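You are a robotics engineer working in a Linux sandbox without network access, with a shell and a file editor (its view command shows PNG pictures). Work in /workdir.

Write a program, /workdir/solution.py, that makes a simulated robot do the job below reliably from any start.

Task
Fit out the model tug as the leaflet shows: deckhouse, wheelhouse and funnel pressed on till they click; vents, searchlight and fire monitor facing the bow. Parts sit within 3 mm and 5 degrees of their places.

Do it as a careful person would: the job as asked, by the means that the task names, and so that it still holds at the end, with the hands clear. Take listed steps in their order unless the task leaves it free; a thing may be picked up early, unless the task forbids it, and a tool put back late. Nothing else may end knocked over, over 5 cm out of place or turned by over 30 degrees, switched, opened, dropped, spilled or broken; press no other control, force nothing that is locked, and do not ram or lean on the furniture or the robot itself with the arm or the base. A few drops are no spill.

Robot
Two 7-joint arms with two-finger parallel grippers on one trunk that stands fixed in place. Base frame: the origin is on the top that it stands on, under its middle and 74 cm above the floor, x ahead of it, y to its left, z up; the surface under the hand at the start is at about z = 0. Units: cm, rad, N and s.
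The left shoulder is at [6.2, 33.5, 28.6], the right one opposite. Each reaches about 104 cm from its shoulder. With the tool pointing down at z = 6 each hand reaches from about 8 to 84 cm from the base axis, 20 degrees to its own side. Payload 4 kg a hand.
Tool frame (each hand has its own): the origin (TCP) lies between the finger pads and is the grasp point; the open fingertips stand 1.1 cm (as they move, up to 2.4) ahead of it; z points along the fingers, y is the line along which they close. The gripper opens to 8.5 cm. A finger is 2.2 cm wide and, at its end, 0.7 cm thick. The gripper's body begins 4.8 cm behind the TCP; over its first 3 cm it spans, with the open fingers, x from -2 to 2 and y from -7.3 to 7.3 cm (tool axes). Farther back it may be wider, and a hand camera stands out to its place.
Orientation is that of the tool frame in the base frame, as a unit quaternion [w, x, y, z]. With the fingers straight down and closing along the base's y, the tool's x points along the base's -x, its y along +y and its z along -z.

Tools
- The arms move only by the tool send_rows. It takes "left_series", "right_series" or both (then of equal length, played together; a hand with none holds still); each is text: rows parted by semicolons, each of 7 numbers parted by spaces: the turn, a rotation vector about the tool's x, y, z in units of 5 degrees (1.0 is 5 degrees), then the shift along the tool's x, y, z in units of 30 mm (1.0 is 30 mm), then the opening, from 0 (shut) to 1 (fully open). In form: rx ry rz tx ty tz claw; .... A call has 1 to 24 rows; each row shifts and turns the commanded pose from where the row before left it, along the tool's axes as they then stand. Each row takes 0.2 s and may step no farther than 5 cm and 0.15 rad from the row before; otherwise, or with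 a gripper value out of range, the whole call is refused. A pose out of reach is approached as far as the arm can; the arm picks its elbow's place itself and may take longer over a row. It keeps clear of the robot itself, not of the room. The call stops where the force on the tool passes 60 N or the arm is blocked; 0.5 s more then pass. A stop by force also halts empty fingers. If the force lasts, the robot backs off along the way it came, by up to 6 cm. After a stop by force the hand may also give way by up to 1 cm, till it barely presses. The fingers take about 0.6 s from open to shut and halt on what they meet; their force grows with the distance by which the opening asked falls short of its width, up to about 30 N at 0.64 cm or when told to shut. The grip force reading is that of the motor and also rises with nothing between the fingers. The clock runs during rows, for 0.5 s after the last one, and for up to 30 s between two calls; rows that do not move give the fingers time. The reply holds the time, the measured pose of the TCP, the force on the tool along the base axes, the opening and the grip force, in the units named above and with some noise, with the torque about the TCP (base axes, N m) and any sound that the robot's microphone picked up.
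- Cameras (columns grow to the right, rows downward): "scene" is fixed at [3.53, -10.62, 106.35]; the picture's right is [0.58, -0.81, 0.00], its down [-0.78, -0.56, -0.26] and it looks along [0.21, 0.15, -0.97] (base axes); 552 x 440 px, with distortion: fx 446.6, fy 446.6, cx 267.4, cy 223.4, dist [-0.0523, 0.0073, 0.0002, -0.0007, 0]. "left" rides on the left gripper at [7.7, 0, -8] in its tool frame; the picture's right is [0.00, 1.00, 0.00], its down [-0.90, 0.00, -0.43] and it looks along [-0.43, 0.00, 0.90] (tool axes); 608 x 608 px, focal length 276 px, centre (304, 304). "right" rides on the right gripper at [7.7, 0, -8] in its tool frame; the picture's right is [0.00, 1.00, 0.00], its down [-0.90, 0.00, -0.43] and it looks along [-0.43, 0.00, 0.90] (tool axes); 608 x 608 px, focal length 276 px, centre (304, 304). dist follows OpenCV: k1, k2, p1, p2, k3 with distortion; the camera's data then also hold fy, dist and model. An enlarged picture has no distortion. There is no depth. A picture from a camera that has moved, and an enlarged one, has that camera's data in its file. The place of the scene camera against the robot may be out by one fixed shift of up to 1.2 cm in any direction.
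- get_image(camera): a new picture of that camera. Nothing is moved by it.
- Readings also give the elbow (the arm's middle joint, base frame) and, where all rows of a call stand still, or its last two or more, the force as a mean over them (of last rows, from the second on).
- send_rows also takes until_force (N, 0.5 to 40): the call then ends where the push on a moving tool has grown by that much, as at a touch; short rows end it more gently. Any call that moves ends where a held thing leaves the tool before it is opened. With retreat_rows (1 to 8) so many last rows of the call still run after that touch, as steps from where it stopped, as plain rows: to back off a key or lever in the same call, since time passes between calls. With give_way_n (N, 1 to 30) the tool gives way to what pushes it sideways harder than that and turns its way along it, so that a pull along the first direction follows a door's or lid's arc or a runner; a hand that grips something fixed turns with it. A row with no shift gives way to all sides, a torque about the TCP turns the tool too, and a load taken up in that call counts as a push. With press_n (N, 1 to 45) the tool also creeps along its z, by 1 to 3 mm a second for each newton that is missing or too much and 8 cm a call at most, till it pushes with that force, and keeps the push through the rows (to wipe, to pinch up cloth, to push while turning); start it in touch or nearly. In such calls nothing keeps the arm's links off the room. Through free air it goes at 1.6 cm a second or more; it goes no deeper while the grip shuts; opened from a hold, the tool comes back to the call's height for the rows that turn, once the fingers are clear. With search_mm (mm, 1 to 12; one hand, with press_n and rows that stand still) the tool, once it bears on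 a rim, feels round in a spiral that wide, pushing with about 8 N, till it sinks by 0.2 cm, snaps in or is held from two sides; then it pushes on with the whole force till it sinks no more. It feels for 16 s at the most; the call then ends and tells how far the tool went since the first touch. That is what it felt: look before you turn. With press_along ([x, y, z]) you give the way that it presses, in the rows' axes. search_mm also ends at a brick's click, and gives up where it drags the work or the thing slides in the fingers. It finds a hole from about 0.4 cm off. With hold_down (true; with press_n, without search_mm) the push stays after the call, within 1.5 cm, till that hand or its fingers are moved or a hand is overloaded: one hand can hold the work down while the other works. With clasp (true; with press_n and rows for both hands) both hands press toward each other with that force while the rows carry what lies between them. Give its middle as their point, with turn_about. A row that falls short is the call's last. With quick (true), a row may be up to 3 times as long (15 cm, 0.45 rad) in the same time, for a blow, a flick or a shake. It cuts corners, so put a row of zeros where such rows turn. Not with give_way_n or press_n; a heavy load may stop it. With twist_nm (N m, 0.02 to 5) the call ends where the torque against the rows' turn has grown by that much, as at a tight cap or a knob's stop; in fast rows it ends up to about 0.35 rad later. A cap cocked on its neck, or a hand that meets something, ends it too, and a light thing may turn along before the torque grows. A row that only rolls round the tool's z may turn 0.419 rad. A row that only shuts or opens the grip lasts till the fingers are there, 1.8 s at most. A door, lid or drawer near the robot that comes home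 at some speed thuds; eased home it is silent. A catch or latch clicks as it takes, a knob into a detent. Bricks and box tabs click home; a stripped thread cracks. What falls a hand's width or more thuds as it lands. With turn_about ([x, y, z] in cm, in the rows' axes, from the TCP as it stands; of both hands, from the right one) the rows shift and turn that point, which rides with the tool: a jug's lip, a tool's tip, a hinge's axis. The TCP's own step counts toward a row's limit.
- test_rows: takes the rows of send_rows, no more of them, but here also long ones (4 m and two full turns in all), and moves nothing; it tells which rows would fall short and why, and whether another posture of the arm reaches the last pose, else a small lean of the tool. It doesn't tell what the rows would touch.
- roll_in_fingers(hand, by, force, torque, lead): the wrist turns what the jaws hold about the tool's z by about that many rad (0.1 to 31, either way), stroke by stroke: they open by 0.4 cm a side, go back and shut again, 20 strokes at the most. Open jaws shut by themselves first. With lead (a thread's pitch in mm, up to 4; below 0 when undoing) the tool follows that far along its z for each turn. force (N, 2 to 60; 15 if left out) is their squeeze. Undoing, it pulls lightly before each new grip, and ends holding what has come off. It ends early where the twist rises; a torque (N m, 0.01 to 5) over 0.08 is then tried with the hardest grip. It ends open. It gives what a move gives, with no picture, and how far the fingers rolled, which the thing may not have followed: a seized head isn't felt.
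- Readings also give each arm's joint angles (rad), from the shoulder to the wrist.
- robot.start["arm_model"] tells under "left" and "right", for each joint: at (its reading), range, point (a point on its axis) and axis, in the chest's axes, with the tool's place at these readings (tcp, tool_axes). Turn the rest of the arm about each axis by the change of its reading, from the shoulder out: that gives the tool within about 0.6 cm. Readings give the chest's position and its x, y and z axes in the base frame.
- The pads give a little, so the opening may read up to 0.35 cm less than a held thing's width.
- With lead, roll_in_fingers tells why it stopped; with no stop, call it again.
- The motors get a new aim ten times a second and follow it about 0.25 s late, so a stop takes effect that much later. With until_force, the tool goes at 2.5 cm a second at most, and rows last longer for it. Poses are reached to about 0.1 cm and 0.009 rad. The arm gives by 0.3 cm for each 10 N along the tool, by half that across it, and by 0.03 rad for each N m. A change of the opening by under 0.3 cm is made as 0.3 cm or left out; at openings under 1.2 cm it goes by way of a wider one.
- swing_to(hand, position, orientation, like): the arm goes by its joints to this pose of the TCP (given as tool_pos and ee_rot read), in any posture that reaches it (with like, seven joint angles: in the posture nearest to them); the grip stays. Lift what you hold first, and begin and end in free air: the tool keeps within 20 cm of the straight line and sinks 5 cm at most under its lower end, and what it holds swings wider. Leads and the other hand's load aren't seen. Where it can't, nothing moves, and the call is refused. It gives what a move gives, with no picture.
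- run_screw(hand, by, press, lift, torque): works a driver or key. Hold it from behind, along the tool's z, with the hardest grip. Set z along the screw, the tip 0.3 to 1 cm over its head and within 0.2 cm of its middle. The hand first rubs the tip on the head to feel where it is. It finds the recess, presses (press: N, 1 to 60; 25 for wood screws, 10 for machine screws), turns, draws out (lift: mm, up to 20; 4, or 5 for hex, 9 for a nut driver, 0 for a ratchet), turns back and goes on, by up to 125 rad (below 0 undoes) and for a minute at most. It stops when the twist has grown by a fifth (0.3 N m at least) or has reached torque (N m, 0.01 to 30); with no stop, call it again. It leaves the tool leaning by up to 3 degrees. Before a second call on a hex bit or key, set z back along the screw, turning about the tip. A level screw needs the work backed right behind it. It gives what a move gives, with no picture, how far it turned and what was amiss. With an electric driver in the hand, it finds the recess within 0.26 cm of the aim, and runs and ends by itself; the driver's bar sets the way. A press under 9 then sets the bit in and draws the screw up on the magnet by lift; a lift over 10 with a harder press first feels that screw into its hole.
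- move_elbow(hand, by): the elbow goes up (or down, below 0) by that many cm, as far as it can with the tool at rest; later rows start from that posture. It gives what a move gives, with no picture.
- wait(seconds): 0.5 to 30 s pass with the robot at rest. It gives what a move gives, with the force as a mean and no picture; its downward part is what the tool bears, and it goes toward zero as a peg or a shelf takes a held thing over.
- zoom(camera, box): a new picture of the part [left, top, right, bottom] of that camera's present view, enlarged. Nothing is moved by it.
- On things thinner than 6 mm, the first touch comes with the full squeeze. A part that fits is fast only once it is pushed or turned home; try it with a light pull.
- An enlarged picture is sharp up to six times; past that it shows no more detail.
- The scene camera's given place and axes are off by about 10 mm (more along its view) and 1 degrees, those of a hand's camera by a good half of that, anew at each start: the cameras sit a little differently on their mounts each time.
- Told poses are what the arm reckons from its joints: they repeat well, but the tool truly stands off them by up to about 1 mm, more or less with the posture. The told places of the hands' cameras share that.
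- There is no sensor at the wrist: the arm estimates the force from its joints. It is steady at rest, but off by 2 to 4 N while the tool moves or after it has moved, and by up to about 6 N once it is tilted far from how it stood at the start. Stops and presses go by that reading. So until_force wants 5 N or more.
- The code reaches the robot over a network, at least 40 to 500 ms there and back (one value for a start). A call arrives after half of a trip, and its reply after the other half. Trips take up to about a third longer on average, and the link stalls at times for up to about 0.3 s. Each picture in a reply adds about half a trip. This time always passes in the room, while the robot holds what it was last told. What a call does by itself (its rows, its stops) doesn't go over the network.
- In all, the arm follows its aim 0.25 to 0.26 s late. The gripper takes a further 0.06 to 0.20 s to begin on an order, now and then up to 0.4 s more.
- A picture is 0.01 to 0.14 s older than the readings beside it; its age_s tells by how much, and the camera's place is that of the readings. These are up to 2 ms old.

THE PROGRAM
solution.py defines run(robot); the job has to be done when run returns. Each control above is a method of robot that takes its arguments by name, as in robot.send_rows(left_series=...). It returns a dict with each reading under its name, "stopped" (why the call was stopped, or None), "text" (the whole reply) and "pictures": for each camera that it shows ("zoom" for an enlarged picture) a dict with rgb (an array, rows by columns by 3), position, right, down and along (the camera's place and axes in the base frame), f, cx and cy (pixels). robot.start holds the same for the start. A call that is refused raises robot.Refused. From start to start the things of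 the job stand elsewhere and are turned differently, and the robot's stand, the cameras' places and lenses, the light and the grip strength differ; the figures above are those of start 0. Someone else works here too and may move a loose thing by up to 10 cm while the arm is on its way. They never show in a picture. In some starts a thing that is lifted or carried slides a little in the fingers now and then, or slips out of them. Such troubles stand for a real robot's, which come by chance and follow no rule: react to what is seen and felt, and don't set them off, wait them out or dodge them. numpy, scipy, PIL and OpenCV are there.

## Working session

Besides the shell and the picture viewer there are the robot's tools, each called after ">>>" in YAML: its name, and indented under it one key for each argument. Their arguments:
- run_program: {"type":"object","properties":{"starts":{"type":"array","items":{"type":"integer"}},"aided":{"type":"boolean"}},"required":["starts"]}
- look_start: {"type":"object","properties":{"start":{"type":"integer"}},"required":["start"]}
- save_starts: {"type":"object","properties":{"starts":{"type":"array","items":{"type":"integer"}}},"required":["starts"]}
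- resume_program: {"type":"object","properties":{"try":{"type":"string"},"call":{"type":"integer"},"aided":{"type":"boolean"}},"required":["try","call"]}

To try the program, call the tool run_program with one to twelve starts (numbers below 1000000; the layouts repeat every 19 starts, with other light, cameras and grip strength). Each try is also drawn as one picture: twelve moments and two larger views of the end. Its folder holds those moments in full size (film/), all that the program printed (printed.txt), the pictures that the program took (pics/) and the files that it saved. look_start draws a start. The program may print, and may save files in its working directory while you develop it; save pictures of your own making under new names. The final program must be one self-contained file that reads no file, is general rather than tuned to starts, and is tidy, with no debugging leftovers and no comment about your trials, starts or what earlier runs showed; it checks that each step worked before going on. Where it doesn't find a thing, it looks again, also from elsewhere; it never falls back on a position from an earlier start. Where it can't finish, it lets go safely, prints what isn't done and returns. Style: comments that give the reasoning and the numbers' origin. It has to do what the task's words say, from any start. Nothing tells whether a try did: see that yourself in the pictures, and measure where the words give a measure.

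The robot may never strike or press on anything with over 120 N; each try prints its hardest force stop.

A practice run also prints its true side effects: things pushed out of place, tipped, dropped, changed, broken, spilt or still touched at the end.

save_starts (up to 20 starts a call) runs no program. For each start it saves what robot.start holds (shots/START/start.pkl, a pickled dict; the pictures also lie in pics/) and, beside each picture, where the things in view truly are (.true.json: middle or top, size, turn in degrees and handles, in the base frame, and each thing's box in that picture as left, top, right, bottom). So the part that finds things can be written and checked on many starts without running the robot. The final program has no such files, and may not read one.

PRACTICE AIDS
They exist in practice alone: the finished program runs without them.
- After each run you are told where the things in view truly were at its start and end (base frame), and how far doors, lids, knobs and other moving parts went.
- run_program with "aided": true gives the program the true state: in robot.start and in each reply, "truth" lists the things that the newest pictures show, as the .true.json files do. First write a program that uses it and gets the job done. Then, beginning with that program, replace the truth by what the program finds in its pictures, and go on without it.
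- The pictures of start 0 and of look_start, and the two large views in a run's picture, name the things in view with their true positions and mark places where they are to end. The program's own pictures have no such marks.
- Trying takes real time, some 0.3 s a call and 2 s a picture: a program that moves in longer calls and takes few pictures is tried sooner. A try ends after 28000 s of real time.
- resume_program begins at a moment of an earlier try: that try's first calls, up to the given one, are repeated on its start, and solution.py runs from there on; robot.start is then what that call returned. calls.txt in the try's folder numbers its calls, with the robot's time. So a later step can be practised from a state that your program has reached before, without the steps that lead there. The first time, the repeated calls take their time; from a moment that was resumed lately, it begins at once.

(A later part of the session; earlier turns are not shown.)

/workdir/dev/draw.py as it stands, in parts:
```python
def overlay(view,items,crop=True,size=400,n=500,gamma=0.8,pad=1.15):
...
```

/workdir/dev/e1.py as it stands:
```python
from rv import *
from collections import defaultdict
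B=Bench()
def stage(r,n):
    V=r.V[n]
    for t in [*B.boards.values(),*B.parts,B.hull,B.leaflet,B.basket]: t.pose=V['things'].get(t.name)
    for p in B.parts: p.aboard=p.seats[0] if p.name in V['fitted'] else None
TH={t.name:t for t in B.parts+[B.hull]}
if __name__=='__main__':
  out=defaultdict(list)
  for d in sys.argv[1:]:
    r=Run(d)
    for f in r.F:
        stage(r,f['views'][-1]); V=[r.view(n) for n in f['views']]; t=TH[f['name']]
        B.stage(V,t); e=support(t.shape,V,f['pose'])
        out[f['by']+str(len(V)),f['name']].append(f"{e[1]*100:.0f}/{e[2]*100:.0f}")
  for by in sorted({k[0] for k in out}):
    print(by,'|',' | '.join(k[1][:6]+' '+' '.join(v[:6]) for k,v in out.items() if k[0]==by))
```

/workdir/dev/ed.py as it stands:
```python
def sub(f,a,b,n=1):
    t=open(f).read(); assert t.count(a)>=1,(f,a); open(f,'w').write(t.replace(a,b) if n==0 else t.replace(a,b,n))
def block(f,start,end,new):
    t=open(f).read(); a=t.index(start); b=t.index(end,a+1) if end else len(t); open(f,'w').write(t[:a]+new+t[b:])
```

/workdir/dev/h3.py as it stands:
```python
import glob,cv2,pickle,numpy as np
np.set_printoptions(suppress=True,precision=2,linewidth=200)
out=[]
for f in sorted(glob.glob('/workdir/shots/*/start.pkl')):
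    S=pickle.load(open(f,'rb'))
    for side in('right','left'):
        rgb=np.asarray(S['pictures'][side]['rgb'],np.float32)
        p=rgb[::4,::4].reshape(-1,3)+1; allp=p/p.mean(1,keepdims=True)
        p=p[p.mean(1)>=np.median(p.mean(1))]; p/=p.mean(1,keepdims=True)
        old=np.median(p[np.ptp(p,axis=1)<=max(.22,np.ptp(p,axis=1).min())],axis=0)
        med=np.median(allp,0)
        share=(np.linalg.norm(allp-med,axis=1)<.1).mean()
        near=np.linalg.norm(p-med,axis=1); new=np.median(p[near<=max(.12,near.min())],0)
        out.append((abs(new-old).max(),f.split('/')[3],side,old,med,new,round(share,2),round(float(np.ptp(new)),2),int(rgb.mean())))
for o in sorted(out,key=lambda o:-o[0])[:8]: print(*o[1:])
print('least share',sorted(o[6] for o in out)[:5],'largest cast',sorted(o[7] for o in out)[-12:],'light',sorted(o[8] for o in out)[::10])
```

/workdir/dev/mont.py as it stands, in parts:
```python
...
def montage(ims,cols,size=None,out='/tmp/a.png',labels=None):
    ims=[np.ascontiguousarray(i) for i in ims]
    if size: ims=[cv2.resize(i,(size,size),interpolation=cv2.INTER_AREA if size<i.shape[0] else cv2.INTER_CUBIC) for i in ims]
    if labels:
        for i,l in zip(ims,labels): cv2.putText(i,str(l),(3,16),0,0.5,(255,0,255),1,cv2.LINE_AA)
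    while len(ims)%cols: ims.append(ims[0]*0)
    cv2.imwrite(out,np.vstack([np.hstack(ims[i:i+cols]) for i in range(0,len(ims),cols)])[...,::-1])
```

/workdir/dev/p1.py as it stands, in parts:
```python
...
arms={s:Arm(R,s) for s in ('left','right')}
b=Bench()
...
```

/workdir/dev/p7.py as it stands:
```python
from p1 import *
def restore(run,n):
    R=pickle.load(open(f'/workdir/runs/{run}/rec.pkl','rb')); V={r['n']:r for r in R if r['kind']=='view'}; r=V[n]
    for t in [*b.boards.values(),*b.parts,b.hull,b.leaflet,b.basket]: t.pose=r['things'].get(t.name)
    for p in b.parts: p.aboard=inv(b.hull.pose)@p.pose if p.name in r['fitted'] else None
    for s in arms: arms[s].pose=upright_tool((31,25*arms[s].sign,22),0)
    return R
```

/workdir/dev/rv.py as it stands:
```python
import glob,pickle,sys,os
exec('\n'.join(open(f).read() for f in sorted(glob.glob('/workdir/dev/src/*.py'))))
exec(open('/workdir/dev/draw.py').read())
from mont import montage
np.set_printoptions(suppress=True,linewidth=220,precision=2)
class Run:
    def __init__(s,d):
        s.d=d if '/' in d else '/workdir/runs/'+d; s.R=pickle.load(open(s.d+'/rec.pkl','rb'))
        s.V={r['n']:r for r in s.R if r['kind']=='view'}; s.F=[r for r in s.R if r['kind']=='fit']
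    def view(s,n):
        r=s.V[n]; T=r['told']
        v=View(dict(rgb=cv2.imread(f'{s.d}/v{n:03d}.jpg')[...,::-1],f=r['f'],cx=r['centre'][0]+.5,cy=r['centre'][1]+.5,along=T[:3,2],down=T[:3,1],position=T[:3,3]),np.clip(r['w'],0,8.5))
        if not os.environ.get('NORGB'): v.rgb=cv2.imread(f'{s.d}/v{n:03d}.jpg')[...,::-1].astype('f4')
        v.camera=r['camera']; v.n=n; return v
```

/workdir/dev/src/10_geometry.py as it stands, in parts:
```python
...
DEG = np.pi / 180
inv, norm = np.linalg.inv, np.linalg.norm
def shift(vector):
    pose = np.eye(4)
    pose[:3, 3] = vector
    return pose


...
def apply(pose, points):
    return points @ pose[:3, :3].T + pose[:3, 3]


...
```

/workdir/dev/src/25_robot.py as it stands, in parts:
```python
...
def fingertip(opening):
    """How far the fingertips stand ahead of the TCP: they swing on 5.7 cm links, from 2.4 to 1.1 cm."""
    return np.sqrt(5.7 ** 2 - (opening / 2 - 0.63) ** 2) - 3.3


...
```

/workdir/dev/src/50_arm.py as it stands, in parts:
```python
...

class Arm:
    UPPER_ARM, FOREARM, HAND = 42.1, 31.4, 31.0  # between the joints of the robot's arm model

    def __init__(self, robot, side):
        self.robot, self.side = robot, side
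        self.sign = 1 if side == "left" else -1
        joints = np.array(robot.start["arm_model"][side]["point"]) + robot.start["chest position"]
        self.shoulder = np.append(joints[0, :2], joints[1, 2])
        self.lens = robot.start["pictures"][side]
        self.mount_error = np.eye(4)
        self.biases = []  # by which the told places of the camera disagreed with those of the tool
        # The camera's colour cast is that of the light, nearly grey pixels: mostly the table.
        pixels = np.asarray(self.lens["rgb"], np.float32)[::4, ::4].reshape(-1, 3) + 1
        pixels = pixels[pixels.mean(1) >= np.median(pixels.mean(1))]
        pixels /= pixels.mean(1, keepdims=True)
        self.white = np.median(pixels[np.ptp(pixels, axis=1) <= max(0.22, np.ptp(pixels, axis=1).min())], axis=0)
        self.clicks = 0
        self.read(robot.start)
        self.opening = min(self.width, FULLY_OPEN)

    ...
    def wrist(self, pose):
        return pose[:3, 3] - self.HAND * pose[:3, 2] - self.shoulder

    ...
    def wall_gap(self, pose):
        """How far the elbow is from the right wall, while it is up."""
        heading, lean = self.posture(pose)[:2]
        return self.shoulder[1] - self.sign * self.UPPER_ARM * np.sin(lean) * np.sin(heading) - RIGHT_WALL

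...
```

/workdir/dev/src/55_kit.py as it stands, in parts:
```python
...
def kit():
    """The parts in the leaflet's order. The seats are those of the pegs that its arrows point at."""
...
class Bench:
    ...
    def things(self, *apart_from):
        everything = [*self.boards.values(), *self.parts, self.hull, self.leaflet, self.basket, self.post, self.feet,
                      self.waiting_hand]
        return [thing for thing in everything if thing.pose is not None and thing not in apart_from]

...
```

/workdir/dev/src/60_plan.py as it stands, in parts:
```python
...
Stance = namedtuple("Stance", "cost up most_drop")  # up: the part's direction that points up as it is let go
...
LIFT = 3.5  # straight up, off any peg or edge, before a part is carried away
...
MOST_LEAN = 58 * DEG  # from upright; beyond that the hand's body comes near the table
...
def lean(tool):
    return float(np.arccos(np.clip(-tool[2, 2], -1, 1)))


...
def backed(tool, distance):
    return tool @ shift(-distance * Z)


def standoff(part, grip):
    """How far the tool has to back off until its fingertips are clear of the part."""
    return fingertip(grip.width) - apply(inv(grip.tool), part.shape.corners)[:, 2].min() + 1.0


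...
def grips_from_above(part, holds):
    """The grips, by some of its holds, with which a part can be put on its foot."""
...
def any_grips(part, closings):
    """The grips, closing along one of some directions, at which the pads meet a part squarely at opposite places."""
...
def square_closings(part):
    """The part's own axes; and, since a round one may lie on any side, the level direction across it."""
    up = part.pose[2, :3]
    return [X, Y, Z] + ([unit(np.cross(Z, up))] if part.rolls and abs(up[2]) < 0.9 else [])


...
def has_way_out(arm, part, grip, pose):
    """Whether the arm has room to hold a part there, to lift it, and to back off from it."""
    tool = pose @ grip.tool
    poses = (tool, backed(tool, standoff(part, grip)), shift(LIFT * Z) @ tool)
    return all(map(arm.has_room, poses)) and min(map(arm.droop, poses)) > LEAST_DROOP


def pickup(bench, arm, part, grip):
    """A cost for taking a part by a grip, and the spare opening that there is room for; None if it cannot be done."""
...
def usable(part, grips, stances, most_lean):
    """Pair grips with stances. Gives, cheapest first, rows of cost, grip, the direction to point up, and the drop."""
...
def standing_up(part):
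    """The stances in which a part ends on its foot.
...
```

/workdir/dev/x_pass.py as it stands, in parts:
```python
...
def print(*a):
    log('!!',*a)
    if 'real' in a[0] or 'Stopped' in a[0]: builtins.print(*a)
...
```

```bash
cd /workdir/dev && export OMP_NUM_THREADS=1 && python3 h3.py | cut -c1-330 | sed -n '1,4p;$p' && cat > /tmp/e.py <<'E'
from ed import *
f='src/50_arm.py'
block(f,"        # The camera's colour cast is that of the light, nearly","        self.clicks = 0\n","        self.white = colour_cast(self.lens[\"rgb\"])\n")
sub(f,'''class Arm:
''','''def colour_cast(rgb):
    """What grey looks like in a picture. The table fills most of it; its lit part is least tinted by other things."""
    pixels = np.asarray(rgb, np.float32)[::4, ::4].reshape(-1, 3) + 1
    lightness = pixels.mean(1)
    tints = pixels / lightness[:, None]
    off = norm(tints - np.median(tints, axis=0), axis=1) + (lightness < np.median(lightness))
    return np.median(tints[off <= max(0.12, off.min())], axis=0)


class Arm:
''')
E
PYTHONPATH=$PYTHONPATH:. python3 /tmp/e.py; cat > h4.py <<'E'
from rv import *
R=Run('029_start303'); P=[p for p in kit() if p.name=='flagstaff'][0]; ims=[]
for n in (89,90,91,92):
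    v=R.view(n); f=[f for f in R.F if f['views']==[n] and f['name']=='flagstaff'][-1]
    ims+=[overlay(v,[(P.shape,f['pose'])],size=380,n=0,pad=1.3),overlay(v,[(P.shape,f['pose'])],size=380,pad=1.3)]
montage(ims[::2]+ims[1::2],4)
E
python3 h4.py
```

```text
304 right [0.9 1.1 1. ] [0.74 1.05 1.21] [0.74 1.05 1.21] 0.72 0.48 128
930 left [1.05 1.01 0.94] [1.1  1.01 0.89] [1.07 1.01 0.93] 0.76 0.14 105
900 left [1.1 1.  0.9] [1.14 1.   0.87] [1.11 1.   0.9 ] 0.7 0.21 120
916 left [1.04 1.01 0.94] [1.07 1.02 0.92] [1.05 1.01 0.94] 0.73 0.12 104
least share [np.float64(0.67), np.float64(0.67), np.float64(0.68), np.float64(0.69), np.float64(0.69)] largest cast [0.15, 0.15, 0.16, 0.16, 0.17, 0.17, 0.17, 0.2, 0.2, 0.21, 0.22, 0.48] light [87, 103, 105, 109, 111, 113, 115, 118, 119, 120, 122, 124, 126, 127, 130, 135, 147]
```

View /tmp/a.png

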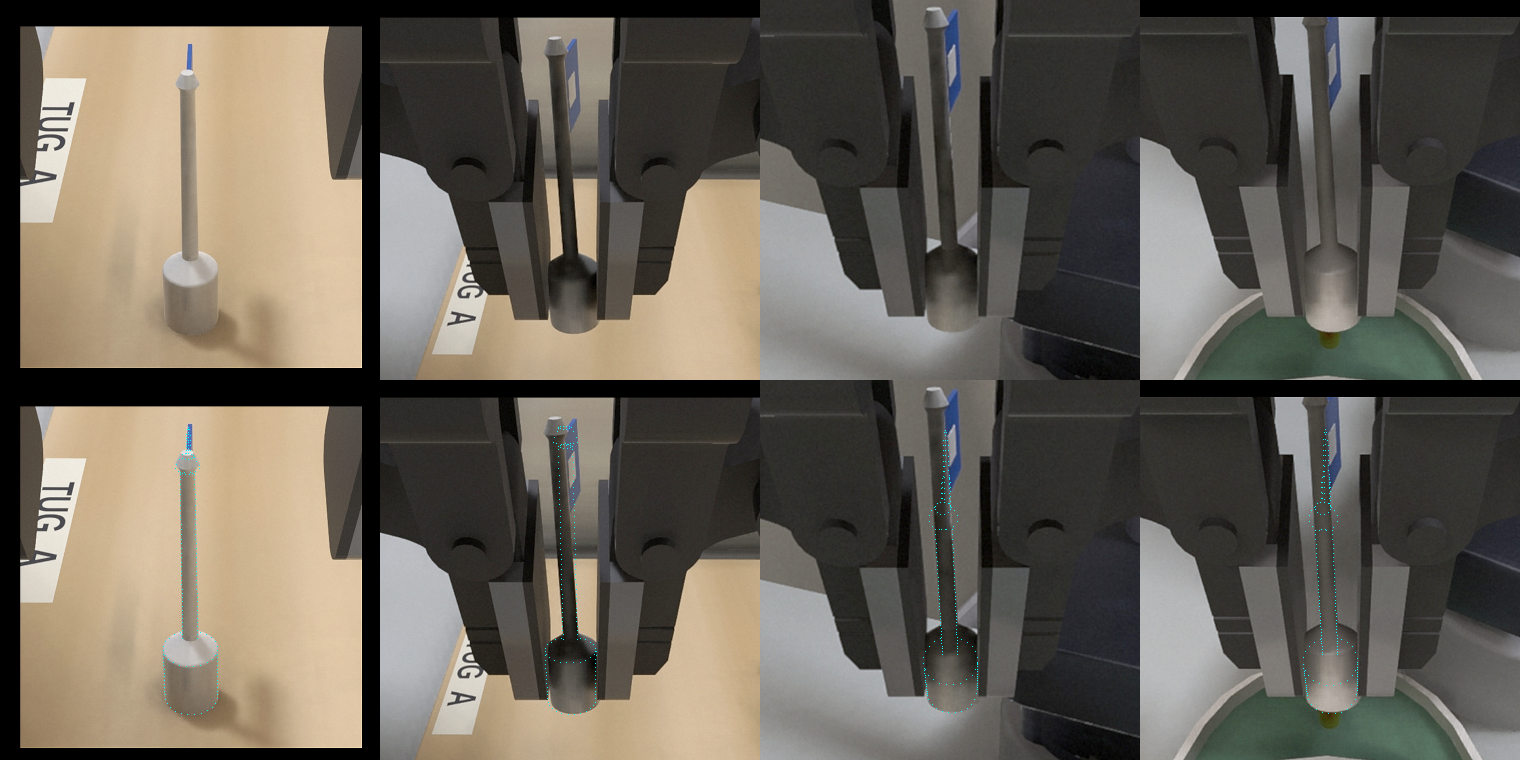

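```bash
cd /workdir/dev && cat g1.py; echo ------; cat g2.py; grep -l check_grip *.py
```

```text
from e1 import *
import rv,time,re
rv.print=lambda *a:None
TN={'hull':'tug hull','deckhouse':'white deckhouse','wheelhouse':'brown wheel','port vent':'vent','starboard vent':'vent'}
for d in sys.argv[1:]:
    r=Run(d); j=None; out=''
    for f in r.F:
        if f['by']=='take': j=None
        if f['by']!='check_grip' or not re.search(os.environ.get('P',''),f['name']): continue
        n=f['views'][0]; stage(r,n); v=r.view(n); p=TH[f['name']]; V=r.V[n]
        if j is None:
            j=Transfer.__new__(Transfer); j.bench=B; j.part=p; j.grip=Grip(0,inv(p.pose)@V['pose'],V['w']+.05); g0=j.grip; out+=f"\n{p.name[:6]} "
        try: j.check_grip(v)
        except Setback: out+=f' v{n} LOST |'; continue
        t=min([t for k,L in V['truth'].items() if TN.get(p.name,p.name) in k for t in L],key=lambda t:norm(p.centre-t['centre']))
        tool=v.hand[1]; A=np.array([unit(np.cross(tool[:3,1],Z)),tool[:3,1],-Z]); c0=apply(tool@inv(g0.tool),p.shape.centre)
        k=len(p.seats); dy=lambda P:wrapped(k*(t['yaw']*DEG-np.arctan2(P[1,0],P[0,0])))/k/DEG*(k<3)
        F=lambda x:','.join(f'{y:.0f}' for y in x).replace('-0','0')
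        out+=f" v{n} {support(p.shape,[v],p.pose).outline*100:.0f} T{F((A@(t['centre']-c0))[::2]*100)},{dy(tool@inv(g0.tool)):.0f} E{F((A@(t['centre']-p.centre))[::2]*100)},{dy(p.pose):.0f},t{t['tilt']-angle(p.pose[:3,2],Z)/DEG:.0f} |".replace('-0','0')
    print(d,out)
------
from e1 import *
import rv,time,re
SL=[]
rv.print=lambda *a:SL.append(1)
TN={'hull':'tug hull','deckhouse':'white deckhouse','wheelhouse':'brown wheel','port vent':'vent','starboard vent':'vent'}
os.environ['NORGB']='1'
for d in sys.argv[1:]:
    r=Run(d); j=None; out=''; N=0; t0=time.time()
    for f in r.F:
        if f['by']=='take': j=None
        if f['by']!='check_grip' or not re.search(os.environ.get('P',''),f['name']): continue
        n=f['views'][0]; stage(r,n); v=r.view(n); p=TH[f['name']]; V=r.V[n]; N+=1; SL.clear()
        if j is None:
            j=Transfer.__new__(Transfer); j.bench=B; j.part=p; j.grip=Grip(0,inv(p.pose)@V['pose'],V['w']+.05); g0=j.grip
        try: j.check_grip(v)
        except Setback: out+=f'\n  {p.name} v{n} LOST'; continue
        t=min([t for k,L in V['truth'].items() if TN.get(p.name,p.name) in k for t in L],key=lambda t:norm(p.centre-t['centre']))
        tool=v.hand[1]; A=np.array([unit(np.cross(tool[:3,1],Z)),tool[:3,1],-Z]); c0=apply(tool@inv(g0.tool),p.shape.centre)
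        k=len(p.seats); dy=lambda P:wrapped(k*(t['yaw']*DEG-np.arctan2(P[1,0],P[0,0])))/k/DEG*(k<3)
        F=lambda x:','.join(f'{y:.0f}' for y in x).replace('-0','0')
        E=(A@(t['centre']-p.centre))[::2]; dt=t['tilt']-angle(p.pose[:3,2],Z)/DEG
        if abs(E[0])>.2 or abs(E[1])>.25 or abs(dt)>4 or (abs(dy(p.pose))>4 and t['tilt']<30):
            out+=f"\n  {p.name} v{n} {'S'*len(SL)} {support(p.shape,[v],p.pose).outline*100:.0f} T{F((A@(t['centre']-c0))[::2]*100)},{dy(tool@inv(g0.tool)):.0f} E{F(E*100)},{dy(p.pose):.0f},t{dt:.0f}/{t['tilt']}".replace('-0','0')
    print(d,N,f'{time.time()-t0:.0f}s',out,flush=True)
g1.py
g2.py
x_debug.py
```

```bash
cd /workdir/dev && export OMP_NUM_THREADS=1 && cat e1.py | head -20 && ls ../runs | grep -E "^0(21|22|23|29)" | grep -v 304 > /tmp/runs.txt; wc -l < /tmp/runs.txt; (timeout 560 python3 g2.py $(sed -n '1~2p' /tmp/runs.txt) > /tmp/g2a.txt 2>&1 & timeout 560 python3 g2.py $(sed -n '2~2p' /tmp/runs.txt) > /tmp/g2b.txt 2>&1; wait); cat /tmp/g2a.txt /tmp/g2b.txt | cut -c1-90
```

```text
from rv import *
from collections import defaultdict
B=Bench()
def stage(r,n):
    V=r.V[n]
    for t in [*B.boards.values(),*B.parts,B.hull,B.leaflet,B.basket]: t.pose=V['things'].get(t.name)
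    for p in B.parts: p.aboard=p.seats[0] if p.name in V['fitted'] else None
TH={t.name:t for t in B.parts+[B.hull]}
if __name__=='__main__':
  out=defaultdict(list)
  for d in sys.argv[1:]:
    r=Run(d)
    for f in r.F:
        stage(r,f['views'][-1]); V=[r.view(n) for n in f['views']]; t=TH[f['name']]
        B.stage(V,t); e=support(t.shape,V,f['pose'])
        out[f['by']+str(len(V)),f['name']].append(f"{e[1]*100:.0f}/{e[2]*100:.0f}")
  for by in sorted({k[0] for k in out}):
    print(by,'|',' | '.join(k[1][:6]+' '+' '.join(v[:6]) for k,v in out.items() if k[0]==by))
25
021_start266 46 10s 
  windlass v29 S 41 T530,287,-19 E509,300,-20,t-108/22
  windlass v39  77 T-16,-1,0 E-24,-1,0,t0/0
021_start268 45 8s 
  port vent v76  88 T-10,-6,-1 E-24,-6,-1,t0/89
021_start270 47 8s 
  winch v48  83 T-30,3,0 E-45,3,0,t0/0
  winch v49  77 T-31,-2,0 E-44,-2,0,t1/1
  funnel v126  86 T-13,0,0 E-23,0,0,t0/0
  fire monitor v157  74 T-12,-3,-1 E-21,-3,-1,t0/0
021_start272 39 4s 
022_start274 47 16s 
  lifeboat v65  64 T-10,-7,0 E-21,-7,0,t0/0
  flagstaff v76 S 65 T6,8,-18 E27,-3,-1,t-8/2
  flagstaff v77  61 T1,10,-18 E20,-1,-1,t-8/3
  port vent v86  78 T-6,9,-5 E-4,9,-5,t2/2
  starboard vent v117 S 85 T-27,-3,-63 E-26,2,9,t-2/85
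  funnel v134  82 T-20,-7,0 E-23,-7,0,t0/0
  fire monitor v171 S 72 T23,-16,-4 E19,-135,-6,t9/111
  fire monitor v172 S 79 T-21,-23,22 E-116,7,-1,t9/9
  fire monitor v178 S 71 T-26,-14,-2 E-27,-12,-3,t-1/92
022_start276 45 7s 
022_start278 45 13s 
  funnel v119  79 T-12,-10,0 E-23,-10,0,t1/1
  funnel v121  86 T-11,-2,0 E-21,-8,0,t-2/0
  searchlight v159  85 T-20,-4,0 E-30,-4,0,t0/0
023_start280 45 8s 
  port vent v69  69 T24,29,8 E23,29,8,t1/53
  port vent v70 S 76 T27,29,8 E21,17,25,t5/53
  port vent v76  72 T-7,-12,1 E-16,-12,1,t4/95
023_start282 44 18s 
  lifeboat v50  50 T-17,-16,-1 E-26,-16,-1,t14/14
  lifeboat v51  49 T-9,-8,0 E-18,-8,0,t14/14
023_start284 55 15s 
  winch v39  78 T-13,-4,0 E-25,-4,0,t1/18
  port vent v110 S 89 T4,-18,-1 E5,11,0,t8/93
  port vent v111  69 T2,-17,-1 E4,11,0,t7/95
  funnel v173  82 T-20,-2,0 E-25,-2,0,t1/1
029_start297 50 13s 
  funnel v128  83 T-11,-3,0 E-22,-10,0,t2/2
029_start303 22 9s 
  winch v39  76 T-27,-7,-2 E-29,-7,-2,t-2/16
  winch v40  84 T-20,-2,-1 E-20,-1,-1,t2/2
  winch v46  78 T-15,-1,0 E-22,-1,0,t0/0
  flagstaff v90  53 T-16,-6,-8 E-32,-6,-8,t3/3
  flagstaff v91 S 60 T-10,-9,-8 E46,-31,-8,t-24/2
  flagstaff v92  61 T-6,-10,-9 E55,-3,-8,t26/28
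  flagstaff v173  74 T-19,-4,1 E-28,-4,1,t0/95
029_start312 55 16s 
  winch v48  85 T-23,-8,0 E-21,-8,0,t0/0
  lifeboat v58  94 T-24,-9,0 E-21,-9,0,t0/0
  funnel v136  73 T-15,-8,0 E-22,-8,0,t0/0
  funnel v146  76 T-19,-10,0 E-24,-10,0,t0/0
  fire monitor v201  76 T-18,-5,1 E-23,-5,1,t0/0
021_start267 43 8s 
021_start269 43 6s 
  roof v124 S 87 T-16,7,0 E-22,-9,0,t-1/3
  roof v125  88 T-16,9,0 E-21,-7,0,t1/1
  mast v155  66 T2,-1,-4 E0,-1,-4,t0/0
021_start271 52 11s 
  windlass v31  82 T-16,-2,0 E-21,-2,0,t0/0
  mast v181 S 66 T-6,355,0 E18,38,0,t0/0
  mast v188  63 T-2,2,-5 E0,2,-5,t0/0
  mast v189  62 T-8,1,-4 E-6,1,-4,t0/0
022_start273 43 5s 
022_start275 39 4s 
  wheelhouse v100  95 T-15,-8,-1 E-20,-8,-1,t0/0
  fire monitor v119  83 T-16,-2,0 E-22,-2,0,t0/0
  fire monitor v121  77 T-22,4,0 E-28,4,0,t0/0
022_start277 41 6s 
  winch v44  75 T-28,-2,1 E-36,-3,1,t4/26
  winch v45  72 T-25,-4,0 E-33,-4,0,t3/25
  fire monitor v131  81 T-14,2,0 E-21,2,0,t0/0
  fire monitor v132  79 T-14,4,0 E-21,4,0,t0/0
  fire monitor v133  76 T-14,-6,1 E-21,-6,1,t0/0
022_start279 52 7s 
  windlass v38 S 79 T-8,25,0 E-2,10,-1,t-31/42
023_start281 45 6s 
023_start283 43 8s 
  windlass v30  61 T-11,-7,0 E-21,-2,0,t2/2
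  lifeboat v56 S 68 T-15,-4,0 E26,21,0,t0/1
  lifeboat v57  73 T-15,-1,0 E26,25,0,t0/1
  lifeboat v58  69 T-12,-7,0 E30,20,0,t0/1
023_start293 60 30s 
  lifeboat v56  70 T-20,-9,-1 E-31,-9,-1,t1/1
  flagstaff v75 S 79 T7,41,-3 E5,-2,-1,t4/104
  flagstaff v89 S 66 T-11,28,15 E-1,-11,30,t-2/5
  flagstaff v90 S 66 T-10,33,15 E-8,5,30,t4/5
  port vent v99  76 T-18,5,-7 E-12,5,-7,t3/3
  port vent v106 S 87 T25,6,0 E11,26,-3,t-5/5
  port vent v107  80 T27,7,0 E10,23,-3,t5/5
  fire monitor v193 S 49 T8,0,-15 E-35,-73,-15,t3/94
  fire monitor v199 S 68 T-21,2,6 E-13,-2,5,t5/94
  fire monitor v200  78 T-7,-14,-3 E5,-7,-5,t3/7
  fire monitor v213 S 72 T-29,-7,4 E-23,-8,4,t4/94
  fire monitor v214  78 T1,-36,1 E3,-30,-4,t7/7
  fire monitor v225 S 66 T11,-7,2 E-7,-69,0,t16/101
  fire monitor v226  71 T-4,-25,0 E-67,-13,-6,t17/17
  fire monitor v239 S 82 T-32,-13,2 E-57,-5,2,t-1/108
  fire monitor v240  81 T24,-28,-14 E25,-54,-3,t2/2
  fire monitor v251  72 T-38,-6,-1 E-15,-6,-1,t5/98
  fire monitor v252  75 T-1,-38,-4 E-2,-14,-4,t5/5
  fire monitor v259  77 T0,-21,-2 E5,-1,-2,t5/5
  fire monitor v270  81 T3,-29,-4 E2,-4,-4,t5/5
029_start302 51 19s 
  fire monitor v126 S 45 T-2,-11,-7 E-76,-147,4,t-11/12
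  fire monitor v127 S 56 T-10,-10,-9 E-54,-204,-4,t24/28
  fire monitor v144  70 T25,9,-1 E26,8,-1,t-1/37
029_start309 51 5s 
```

```bash
cd /workdir/dev && export OMP_NUM_THREADS=1 && cat > h4.py <<'E'
from e1 import *
ims=[]; L=[]
for a in sys.argv[1:]:
    d,ns=a.split(':'); R=Run(d)
    for n in map(int,ns.split(',')):
        v=R.view(n); f=[f for f in R.F if f['views']==[n] and f['by'] in('take','check_grip')][-1]; P=TH[f['name']]
        ims+=[overlay(v,[(P.shape,f['pose'])],size=250,n=0,pad=1.8),overlay(v,[(P.shape,f['pose'])],size=250,pad=1.8)]
montage(ims[::2]+ims[1::2],len(ims)//2)
E
python3 h4.py 029_start302:124,125,126,127 023_start283:56 022_start274:76,171; ./lg ../runs/029_start302 200 | awk '/PLAN fire/{f=1} f' | head -22
```

```text
PLAN fire monitor right 40s at 1377s #743 final=False w=0.54 y=[-0.1 -0.95 0.31] tip=[1.55 -0.31 1.26] lean 24->24 spare 1.5 take=[21.5 -32.34 4.35] leave=[35.7 -15.68 3.45]
 take fire monitor v[125] 5:86/92/100 c=[20.27 -31.12 2.16] t0 y-54 TRUE d=[0 0 0.] t0 y-54
 go grip #752 t=884 p=[21.51 -32.3 4.41] F=[-1. 2. 4.] w=0.6 
!! The fire monitor has slid in the fingers.
 grip v126 32 36 36 28 30 19 9 17 28 [-0.39 -0.57 1.53] [0.1 -27. 1.4] w=0.6 t25 y-63 TRUE d=[0.2 -0.8 1.6] t12 y-61
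!! The fire monitor has slid in the fingers.
 grip v127 16 48 48 15 48 48 23 34 4 [-0.28 -0.06 -0.15] [-1.2 -18.7 3.4] w=0.6 t16 y-9 TRUE d=[0.5 -0.2 1.7] t28 y2
 go lay #761 t=905 until_force=5 p=[33.61 -15.47 5.21] F=[0 -1. 0.] w=0.6 
 ** MOVED #762 red fire monitor [34.0, -16.2, 2.6] y14 t44 -> [32.7, -14.2, 0.4] y108 t93
 go grip #762 t=907 p=[33.6 -15.47 5.21] F=[0 -1. 1.] w=2.21 
 others hull78/85 boar86/99 sear63/88 mast71/87
 found fire monitor v[128, 130] 4:79/87/100 low 0.07 c=[32.62 -14.12 0.5] t93 y108 TRUE d=[0.1 -0.1 -0.1] t93 y108
PLAN fire monitor right 3s at 1457s #782 final=False PASS w=1.10 y=[-1. 0 0] tip=[0 0.08 -0.65] lean 14->45 spare 1.5 take=[34.13 -13.74 2.91] leave=[39.32 -18.84 6.31]
 take fire monitor v[132] 5:87/89/100 c=[32.61 -14.16 0.43] t93 y108 TRUE d=[0.1 0 0] t93 y108
 go grip #793 t=931 p=[34.16 -13.75 2.92] F=[-2. -2. 2.] w=1.08 
!! The fire monitor has slid in the fingers.
 grip v133 58 59 59 60 59 59 58 60 51 [-1.12 -0.13 1.03] [-5.9 -6.9 -0.8] w=1.08 t87 y108 TRUE d=[1. 0.4 1.2] t93 y108
 grip v134 70 69 [-0.06 -0.01 0.06] [0 0 0] w=1.08 t35 y2 TRUE d=[-0.2 -1.6 -0.1] t41 y-3
PLAN take_over fire monitor left 2s at 1506s #808 final=False w=0.72 y=[0 -1. 0.] tip=[0 0 1.25] lean 35->0 spare 1.5 take=[39.89 -13.08 8.18] leave=[33.5 24.29 4.52]
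 take fire monitor v[135] -4:3/3/100 c=[40.17 -14.39 6.11] t35 y3 TRUE d=[-0.3 -1.6 0] t41 y-3
 ** MOVED #828 red fire monitor [39.9, -15.9, 6.0] y-3 t41 -> [39.9, -15.9, 9.5] y-3 t41
 ** MOVED #831 red fire monitor [39.9, -15.9, 9.5] y-3 t41 -> [39.1, -15.3, 9.0] y5 t45Traceback (most recent call last):
  File "/workdir/dev/h4.py", line 6, in <module>
    v=R.view(n); f=[f for f in R.F if f['views']==[n] and f['by'] in('take','check_grip')][-1]; P=TH[f['name']]
                   ~~~~~~~~~~~~~~~~~~~~~~~~~~~~~~~~~~~~~~~~~~~~~~~~~~~~~~~~~~~~~~~~~~~~~~~^^^^
IndexError: list index out of range
```

View /tmp/a.png

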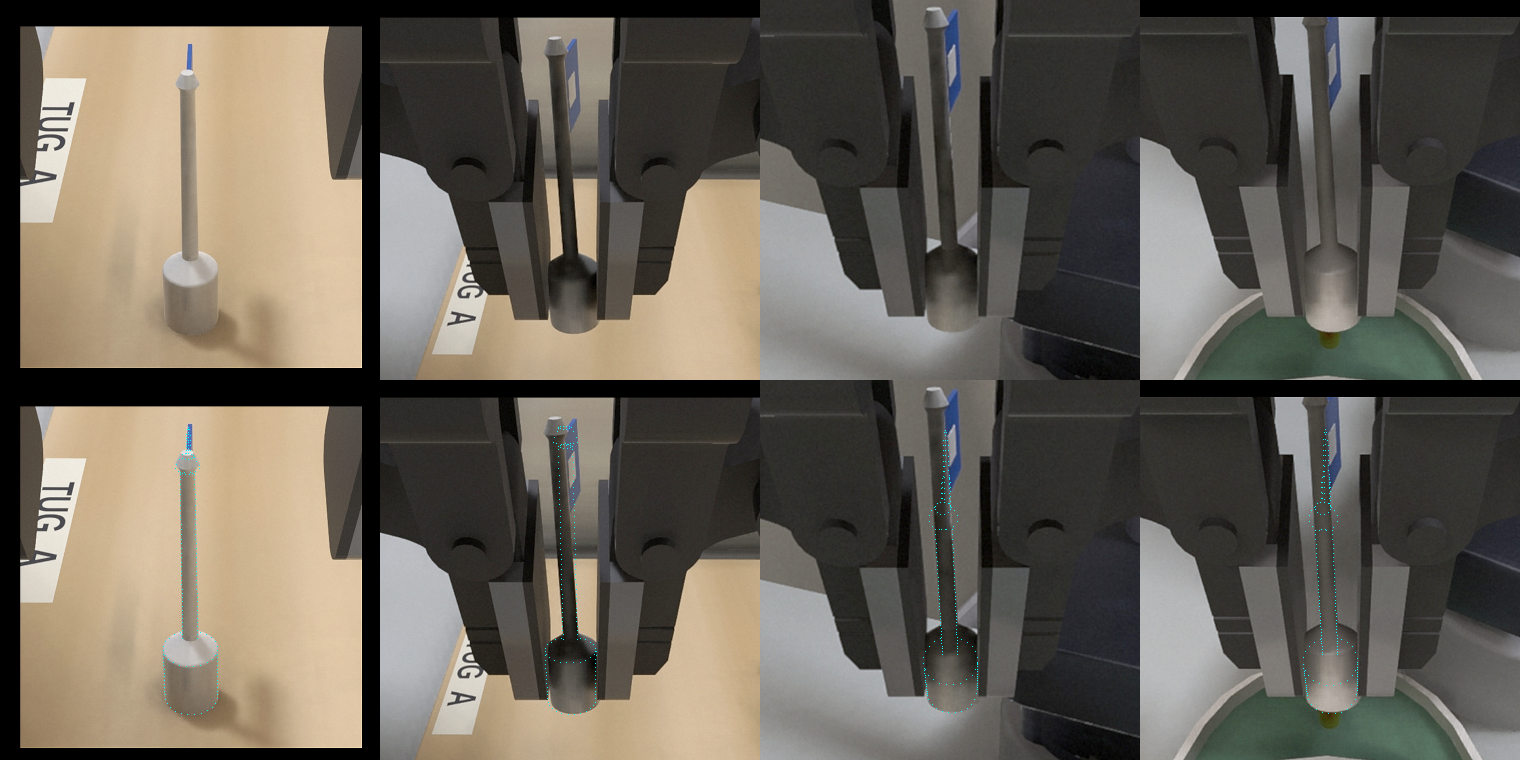

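```bash
cd /workdir/dev && export OMP_NUM_THREADS=1 && python3 h4.py 029_start302:126,127,133,134 023_start283:56 022_start274:76,171; for d in ../runs/0*_start{207,226,283,302}; do echo $d; grep -a "PLAN.*\(fire\|searchl\)" $d/log.txt | cut -c1-190; done; ./lg ../runs/029_start302 180 | awk '/PLAN mast/{f=1} f' | grep -v "others\|ship True\|FINAL" | grep "mast\|MOVED\|grip #" | head -30
```

```text
../runs/009_start207
../runs/016_start226
PLAN  fire monitor right 4s at 2833s #603 final=True w=1.10 y=[ 0. -1. -0.] tip=[-0.84  0.    0.92] lean 32->32 spare 1.5 take=[ 20.12 -31.09   3.85] leave=[27.09 -0.63 14.96]
PLAN  searchlight right 7s at 2949s #651 final=True w=1.30 y=[0. 1. 0.] tip=[0.08 0.   1.51] lean 16->16 spare 1.5 take=[ 22.23 -26.67   4.72] leave=[25.75 -2.85 15.83]
../runs/023_start283
PLAN  fire monitor right 2s at 1670s #750 final=True w=1.10 y=[ 0. -1. -0.] tip=[-0.84  0.    0.92] lean 32->32 spare 1.5 take=[ 20.18 -30.94   3.85] leave=[27.08 -0.58 14.97]
PLAN  searchlight right 3s at 1778s #804 final=False w=1.29 y=[0. 1. 0.] tip=[-0.13 -0.    0.95] lean 16->16 spare 1.5 take=[ 22.48 -26.46   4.16] leave=[ 34.72 -15.58   3.26]
PLAN  searchlight right 2s at 1837s #840 final=True w=1.38 y=[1. 0. 0.] tip=[0.04 0.   1.  ] lean 0->0 spare 1.5 take=[ 34.15 -15.9    3.4 ] leave=[26.35 -2.91 15.41]
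../runs/029_start302
PLAN aside fire monitor right 36s at 1377s #743 final=False w=0.54 y=[-0.1  -0.95  0.31] tip=[ 1.55 -0.31  1.26] lean 24->24 spare 1.5 take=[ 21.5  -32.34   4.35] leave=[ 35.7  -15.68   3.45
PLAN  fire monitor right 40s at 1377s #743 final=False w=0.54 y=[-0.1  -0.95  0.31] tip=[ 1.55 -0.31  1.26] lean 24->24 spare 1.5 take=[ 21.5  -32.34   4.35] leave=[ 35.7  -15.68   3.45]
PLAN  fire monitor right 3s at 1457s #782 final=False PASS w=1.10 y=[-1. -0. -0.] tip=[ 0.    0.08 -0.65] lean 14->45 spare 1.5 take=[ 34.13 -13.74   2.91] leave=[ 39.32 -18.84   6.31]
PLAN take_over fire monitor left 2s at 1506s #808 final=False w=0.72 y=[ 0. -1.  0.] tip=[0.   0.   1.25] lean 35->0 spare 1.5 take=[ 39.89 -13.08   8.18] leave=[33.5  24.29  4.52]
PLAN  fire monitor right 3s at 1595s #857 final=False PASS w=1.10 y=[-0.98  0.22 -0.  ] tip=[ 0.11  0.49 -0.29] lean 0->52 spare 1.5 take=[ 34.3  -14.16   2.52] leave=[ 38.87 -18.41  11.68]
PLAN take_over fire monitor left 3s at 1642s #878 final=False w=0.72 y=[ 0. -1.  0.] tip=[0.   0.   1.25] lean 38->0 spare 1.5 take=[ 39.7  -14.59  13.64] leave=[33.5  24.29  4.52]
PLAN  fire monitor left 3s at 1734s #930 final=True w=1.10 y=[ 0. -1.  0.] tip=[0.   0.   0.45] lean 0->0 spare 1.5 take=[33.4  24.4   3.75] leave=[26.68 -0.52 14.86]
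PLAN  searchlight right 5s at 1850s #989 final=False w=1.29 y=[0. 1. 0.] tip=[-0.26 -0.    0.92] lean 16->16 spare 1.5 take=[ 22.55 -26.47   4.13] leave=[ 34.83 -15.52   3.23]
PLAN  searchlight right 2s at 1907s #1026 final=True w=1.38 y=[1. 0. 0.] tip=[0.04 0.   1.  ] lean 0->0 spare 1.5 take=[ 34.04 -15.98   3.4 ] leave=[26.34 -2.86 15.41]
PLAN mast right 2s at 2002s #1078 final=True w=0.72 y=[1. 0 0.] tip=[0 0 5.] lean 0->0 spare 1.5 take=[28.74 -26.4 8.29] leave=[23.29 -1.2 16.01]
 take mast v[177] 10:84/86/100 c=[28.71 -26.42 5.91] t0 y-53 TRUE d=[0.1 0 0] t0 y127
 go grip #1086 t=1247 p=[28.68 -26.44 8.3] F=[-1. 0 4.] w=0.53 
 go grip #1102 t=1273 p=[23.2 -1.18 15.98] F=[-2. -1. 3.] w=1.27 
 found mast v[181, 182] 12:84/90/93 low 8.68 c=[23.19 -1.16 13.69] t0 y171 TRUE d=[0 0 -0.1] t0 y171
 inspect mast v[181, 182] 12:83/90/93 c=[23.19 -1.16 13.69] t0 y171 TRUE d=[0 0 -0.1] t0 y171
 SEATED mast [-0.01 0.02 0.07] [0.1 -0.2 179.8]
!! The mast needs setting right.
 found mast v[183, 185] 12:86/91/94 low 8.66 c=[23.19 -1.16 13.67] t0 y-9 TRUE d=[0 0 -0.1] t0 y171
PLAN mast right 3s at 2095s #1123 final=True w=0.72 y=[1. 0 0.] tip=[0 0 5.] lean 0->0 spare 1.5 take=[23.19 -1.17 15.99] leave=[23.21 -1.18 16.01]
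 take mast v[187] 10:85/83/100 c=[23.2 -1.19 13.61] t0 y-9 TRUE d=[0 0 0] t0 y171
 go grip #1135 t=1308 p=[23.17 -1.21 15.99] F=[-1. 0 3.] w=0.53 
 go grip #1137 t=1310 p=[23.17 -1.22 15.99] F=[-1. 0 2.] w=1.27 
 found mast v[188, 189] 13:86/89/93 low 8.69 c=[23.2 -1.16 13.7] t0 y171 TRUE d=[0 0 -0.1] t0 y171
 inspect mast v[188, 189] 13:86/89/93 c=[23.2 -1.16 13.7] t0 y171 TRUE d=[0 0 -0.1] t0 y171
 SEATED mast [-0.01 0.03 0.07] [-0.1 0 -180.]
!! The mast needs setting right.
 found mast v[190, 192] 12:83/90/93 low 8.69 c=[23.2 -1.15 13.7] t0 y171 TRUE d=[0 0 -0.1] t0 y171
PLAN mast right 4s at 2150s #1158 final=True w=0.72 y=[-1. 0 0.] tip=[0 0 5.] lean 0->0 spare 1.5 take=[23.21 -1.16 15.99] leave=[23.21 -1.19 16.01]
 take mast v[194] 10:84/86/100 c=[23.2 -1.18 13.61] t0 y171 TRUE d=[0 0 0] t0 y171
 go grip #1167 t=1342 p=[23.2 -1.18 15.99] F=[-1. -1. 2.] w=0.53 
 go grip #1169 t=1344 p=[23.2 -1.18 15.98] F=[-2. -1. 2.] w=1.27 
 found mast v[195, 196] 13:86/90/93 low 8.64 c=[23.18 -1.17 13.65] t0 y171 TRUE d=[0 0 -0.1] t0 y171
 inspect mast v[195, 196] 13:86/90/93 c=[23.18 -1.17 13.65] t0 y171 TRUE d=[0 0 -0.1] t0 y171
 SEATED mast [-0.01 0 0.02] [0 0 0.]
 found mast v[213, 214] 13:87/90/93 low 8.66 c=[23.2 -1.18 13.67] t0 y-9 TRUE d=[0 0 -0.1] t0 y171
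 inspect mast v[213, 214] 13:87/90/93 c=[23.2 -1.18 13.67] t0 y-9 TRUE d=[0 0 -0.1] t0 y171
 SEATED mast [0 0 0.03] [-0.2 0.1 -180.]
!! The mast needs setting right.
 found mast v[215, 217] 12:84/90/93 low 8.68 c=[23.21 -1.17 13.69] t0 y171 TRUE d=[0 0 -0.1] t0 y171grep: ../runs/009_start207/log.txt: No such file or directory
```

View /tmp/a.png

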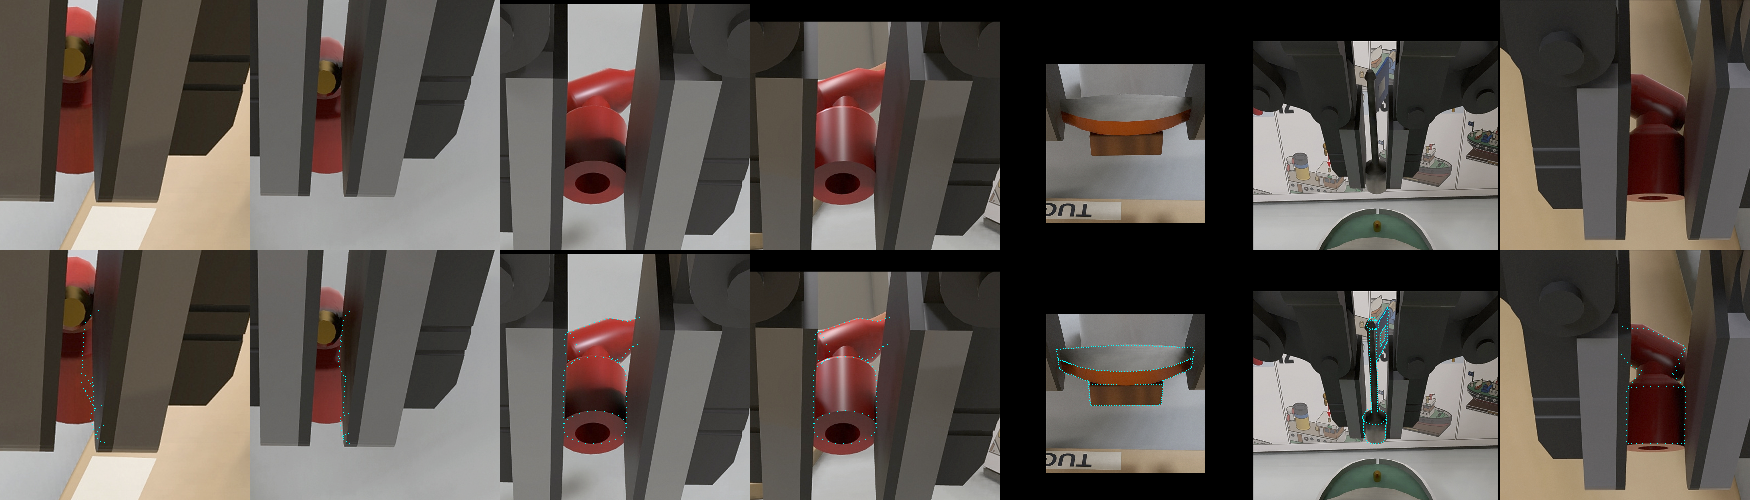

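```bash
cd /workdir/dev && export OMP_NUM_THREADS=1 && sed -n 728,744p ../runs/029_start302/calls.txt | awk '{printf "%s:%s ",$1,$4}'; cat > p10.py <<'E'
from p7 import *
np.set_printoptions(suppress=True,precision=2,linewidth=200)
R=restore('029_start302',125); p=b.parts[10]; arm=arms['right']; print(p.pose[:3,3])
def why(rows):
    C_=Counter()
    for c,g,u,d in rows:
        t=p.pose@g.tool; k=(round(lean(t)/DEG*np.sign(t[0,2])),'xyz'[abs(g.tool[:3,1]).argmax()])
        poses=(t,backed(t,standoff(p,g)),shift(LIFT*Z)@t)
        r='room' if not all(map(arm.has_room,poses)) else 'droop' if not has_way_out(arm,p,g,p.pose) else 'tight' if not pickup(b,arm,p,g) else 'OK'
        C_[k+(r,)]+=1
    print(sorted(k+(v,) for k,v in C_.items() if k[2]!='room'))
why(usable(p,grips_from_above(p,p.holds),[Stance(0,Z,0)],p.most_lean))
why(usable(p,grips_from_above(p,[p.handle]),[Stance(0,Z,0)],p.most_lean))
why(usable(p,any_grips(p,square_closings(p)),standing_up(p),MOST_LEAN))
for c,g,u,d in usable(p,grips_from_above(p,p.holds),[Stance(0,Z,0)],p.most_lean):
    t=p.pose@g.tool
    if lean(t)>.5 and t[0,2]<0 and g.tool[1,1]>0: r=arm.wrist(t); print(apply(g.tool,fingertip(g.width)*Z),r,norm(r).round(2),(norm(r[:2])-24.5+.55*r[2]).round(2),arm.wall_gap(t).round(1),pickup(b,arm,p,g))
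E
python3 p10.py
```

```text
728:zoom 729:test_rows 730:send_rows 731:send_rows 732:send_rows 733:zoom 734:zoom 735:zoom 736:test_rows 737:send_rows 738:send_rows 739:zoom 740:zoom 741:zoom 742:test_rows 743:test_rows 744:test_rows [ 19.89 -30.69   0.9 ]
[]
[]
[(-56, 'x', 'tight', 48), (-48, 'x', 'tight', 122), (-40, 'x', 'tight', 104), (-32, 'x', 'tight', 120), (-24, 'x', 'tight', 126)]
[-0.94  0.    0.75] [ 23.81 -11.2    1.39] 26.35 2.58 14.8 None
[-0.5   0.    0.71] [ 24.08 -11.56   1.35] 26.74 2.95 14.6 None
[-0.84  0.    0.92] [ 23.88 -11.29   1.56] 26.46 2.77 14.8 None
```

```bash
cd /workdir/dev && grep -a -B3 -A2 "WIDE" ../runs/029_start297/log.txt | cut -c1-200 | head -50; grep -a -B2 -A2 "WIDE" ../runs/028_start275/log.txt | cut -c1-200 | head -20
```

```text
   WIDE 1 [15.6, -52.79, 64.48] [30.97, -26.01, 27.74] [-1.056, 0.564, -1.922, 2.011, 0.543, 1.375, 2.103]
  SWING right [-1.056, 0.564, -1.922, 2.011, 0.543, 1.375, 2.103] [-0.25 -0.11 -0.    1.92 -0.    1.33 -1.32]
  SWING left [0.14, -0.119, -0.106, 1.852, -0.014, 1.407, 2.897] [-0.25 -0.11  0.    1.92  0.    1.33 -1.32]
   WIDE 1 [11.0, -50.2, 66.69] [30.94, -26.04, 32.04] [-1.208, 0.452, -1.979, 1.899, 0.422, 1.442, 2.274]
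  SWING right [-1.208, 0.452, -1.979, 1.899, 0.422, 1.442, 2.274] [-0.25 -0.11 -0.    1.92 -0.    1.33 -1.32]
  SWING left [-0.438, -0.113, -0.614, 1.944, -0.072, 1.286, 2.99] [-0.25 -0.11  0.    1.92  0.    1.33 -1.32]
--
   elbow right [31.69, -43.01, 60.39] 
   elbow right [32.89, -45.5, 58.4] 
   WIDE 195 [33.99, -47.67, 56.41] [50.31, -26.99, 11.64] [-0.466, 0.855, -0.312, 1.56, -0.449, 1.185, 2.339]
   elbow right [34.8, -44.48, 57.0] 
  grip v23 80 74 [-0.    0.01 -0.  ] [-0.  0.  0.] w=1.08 t30 y32 TRUE d=[-0.  -0.1 -0.2] t31 y30
```

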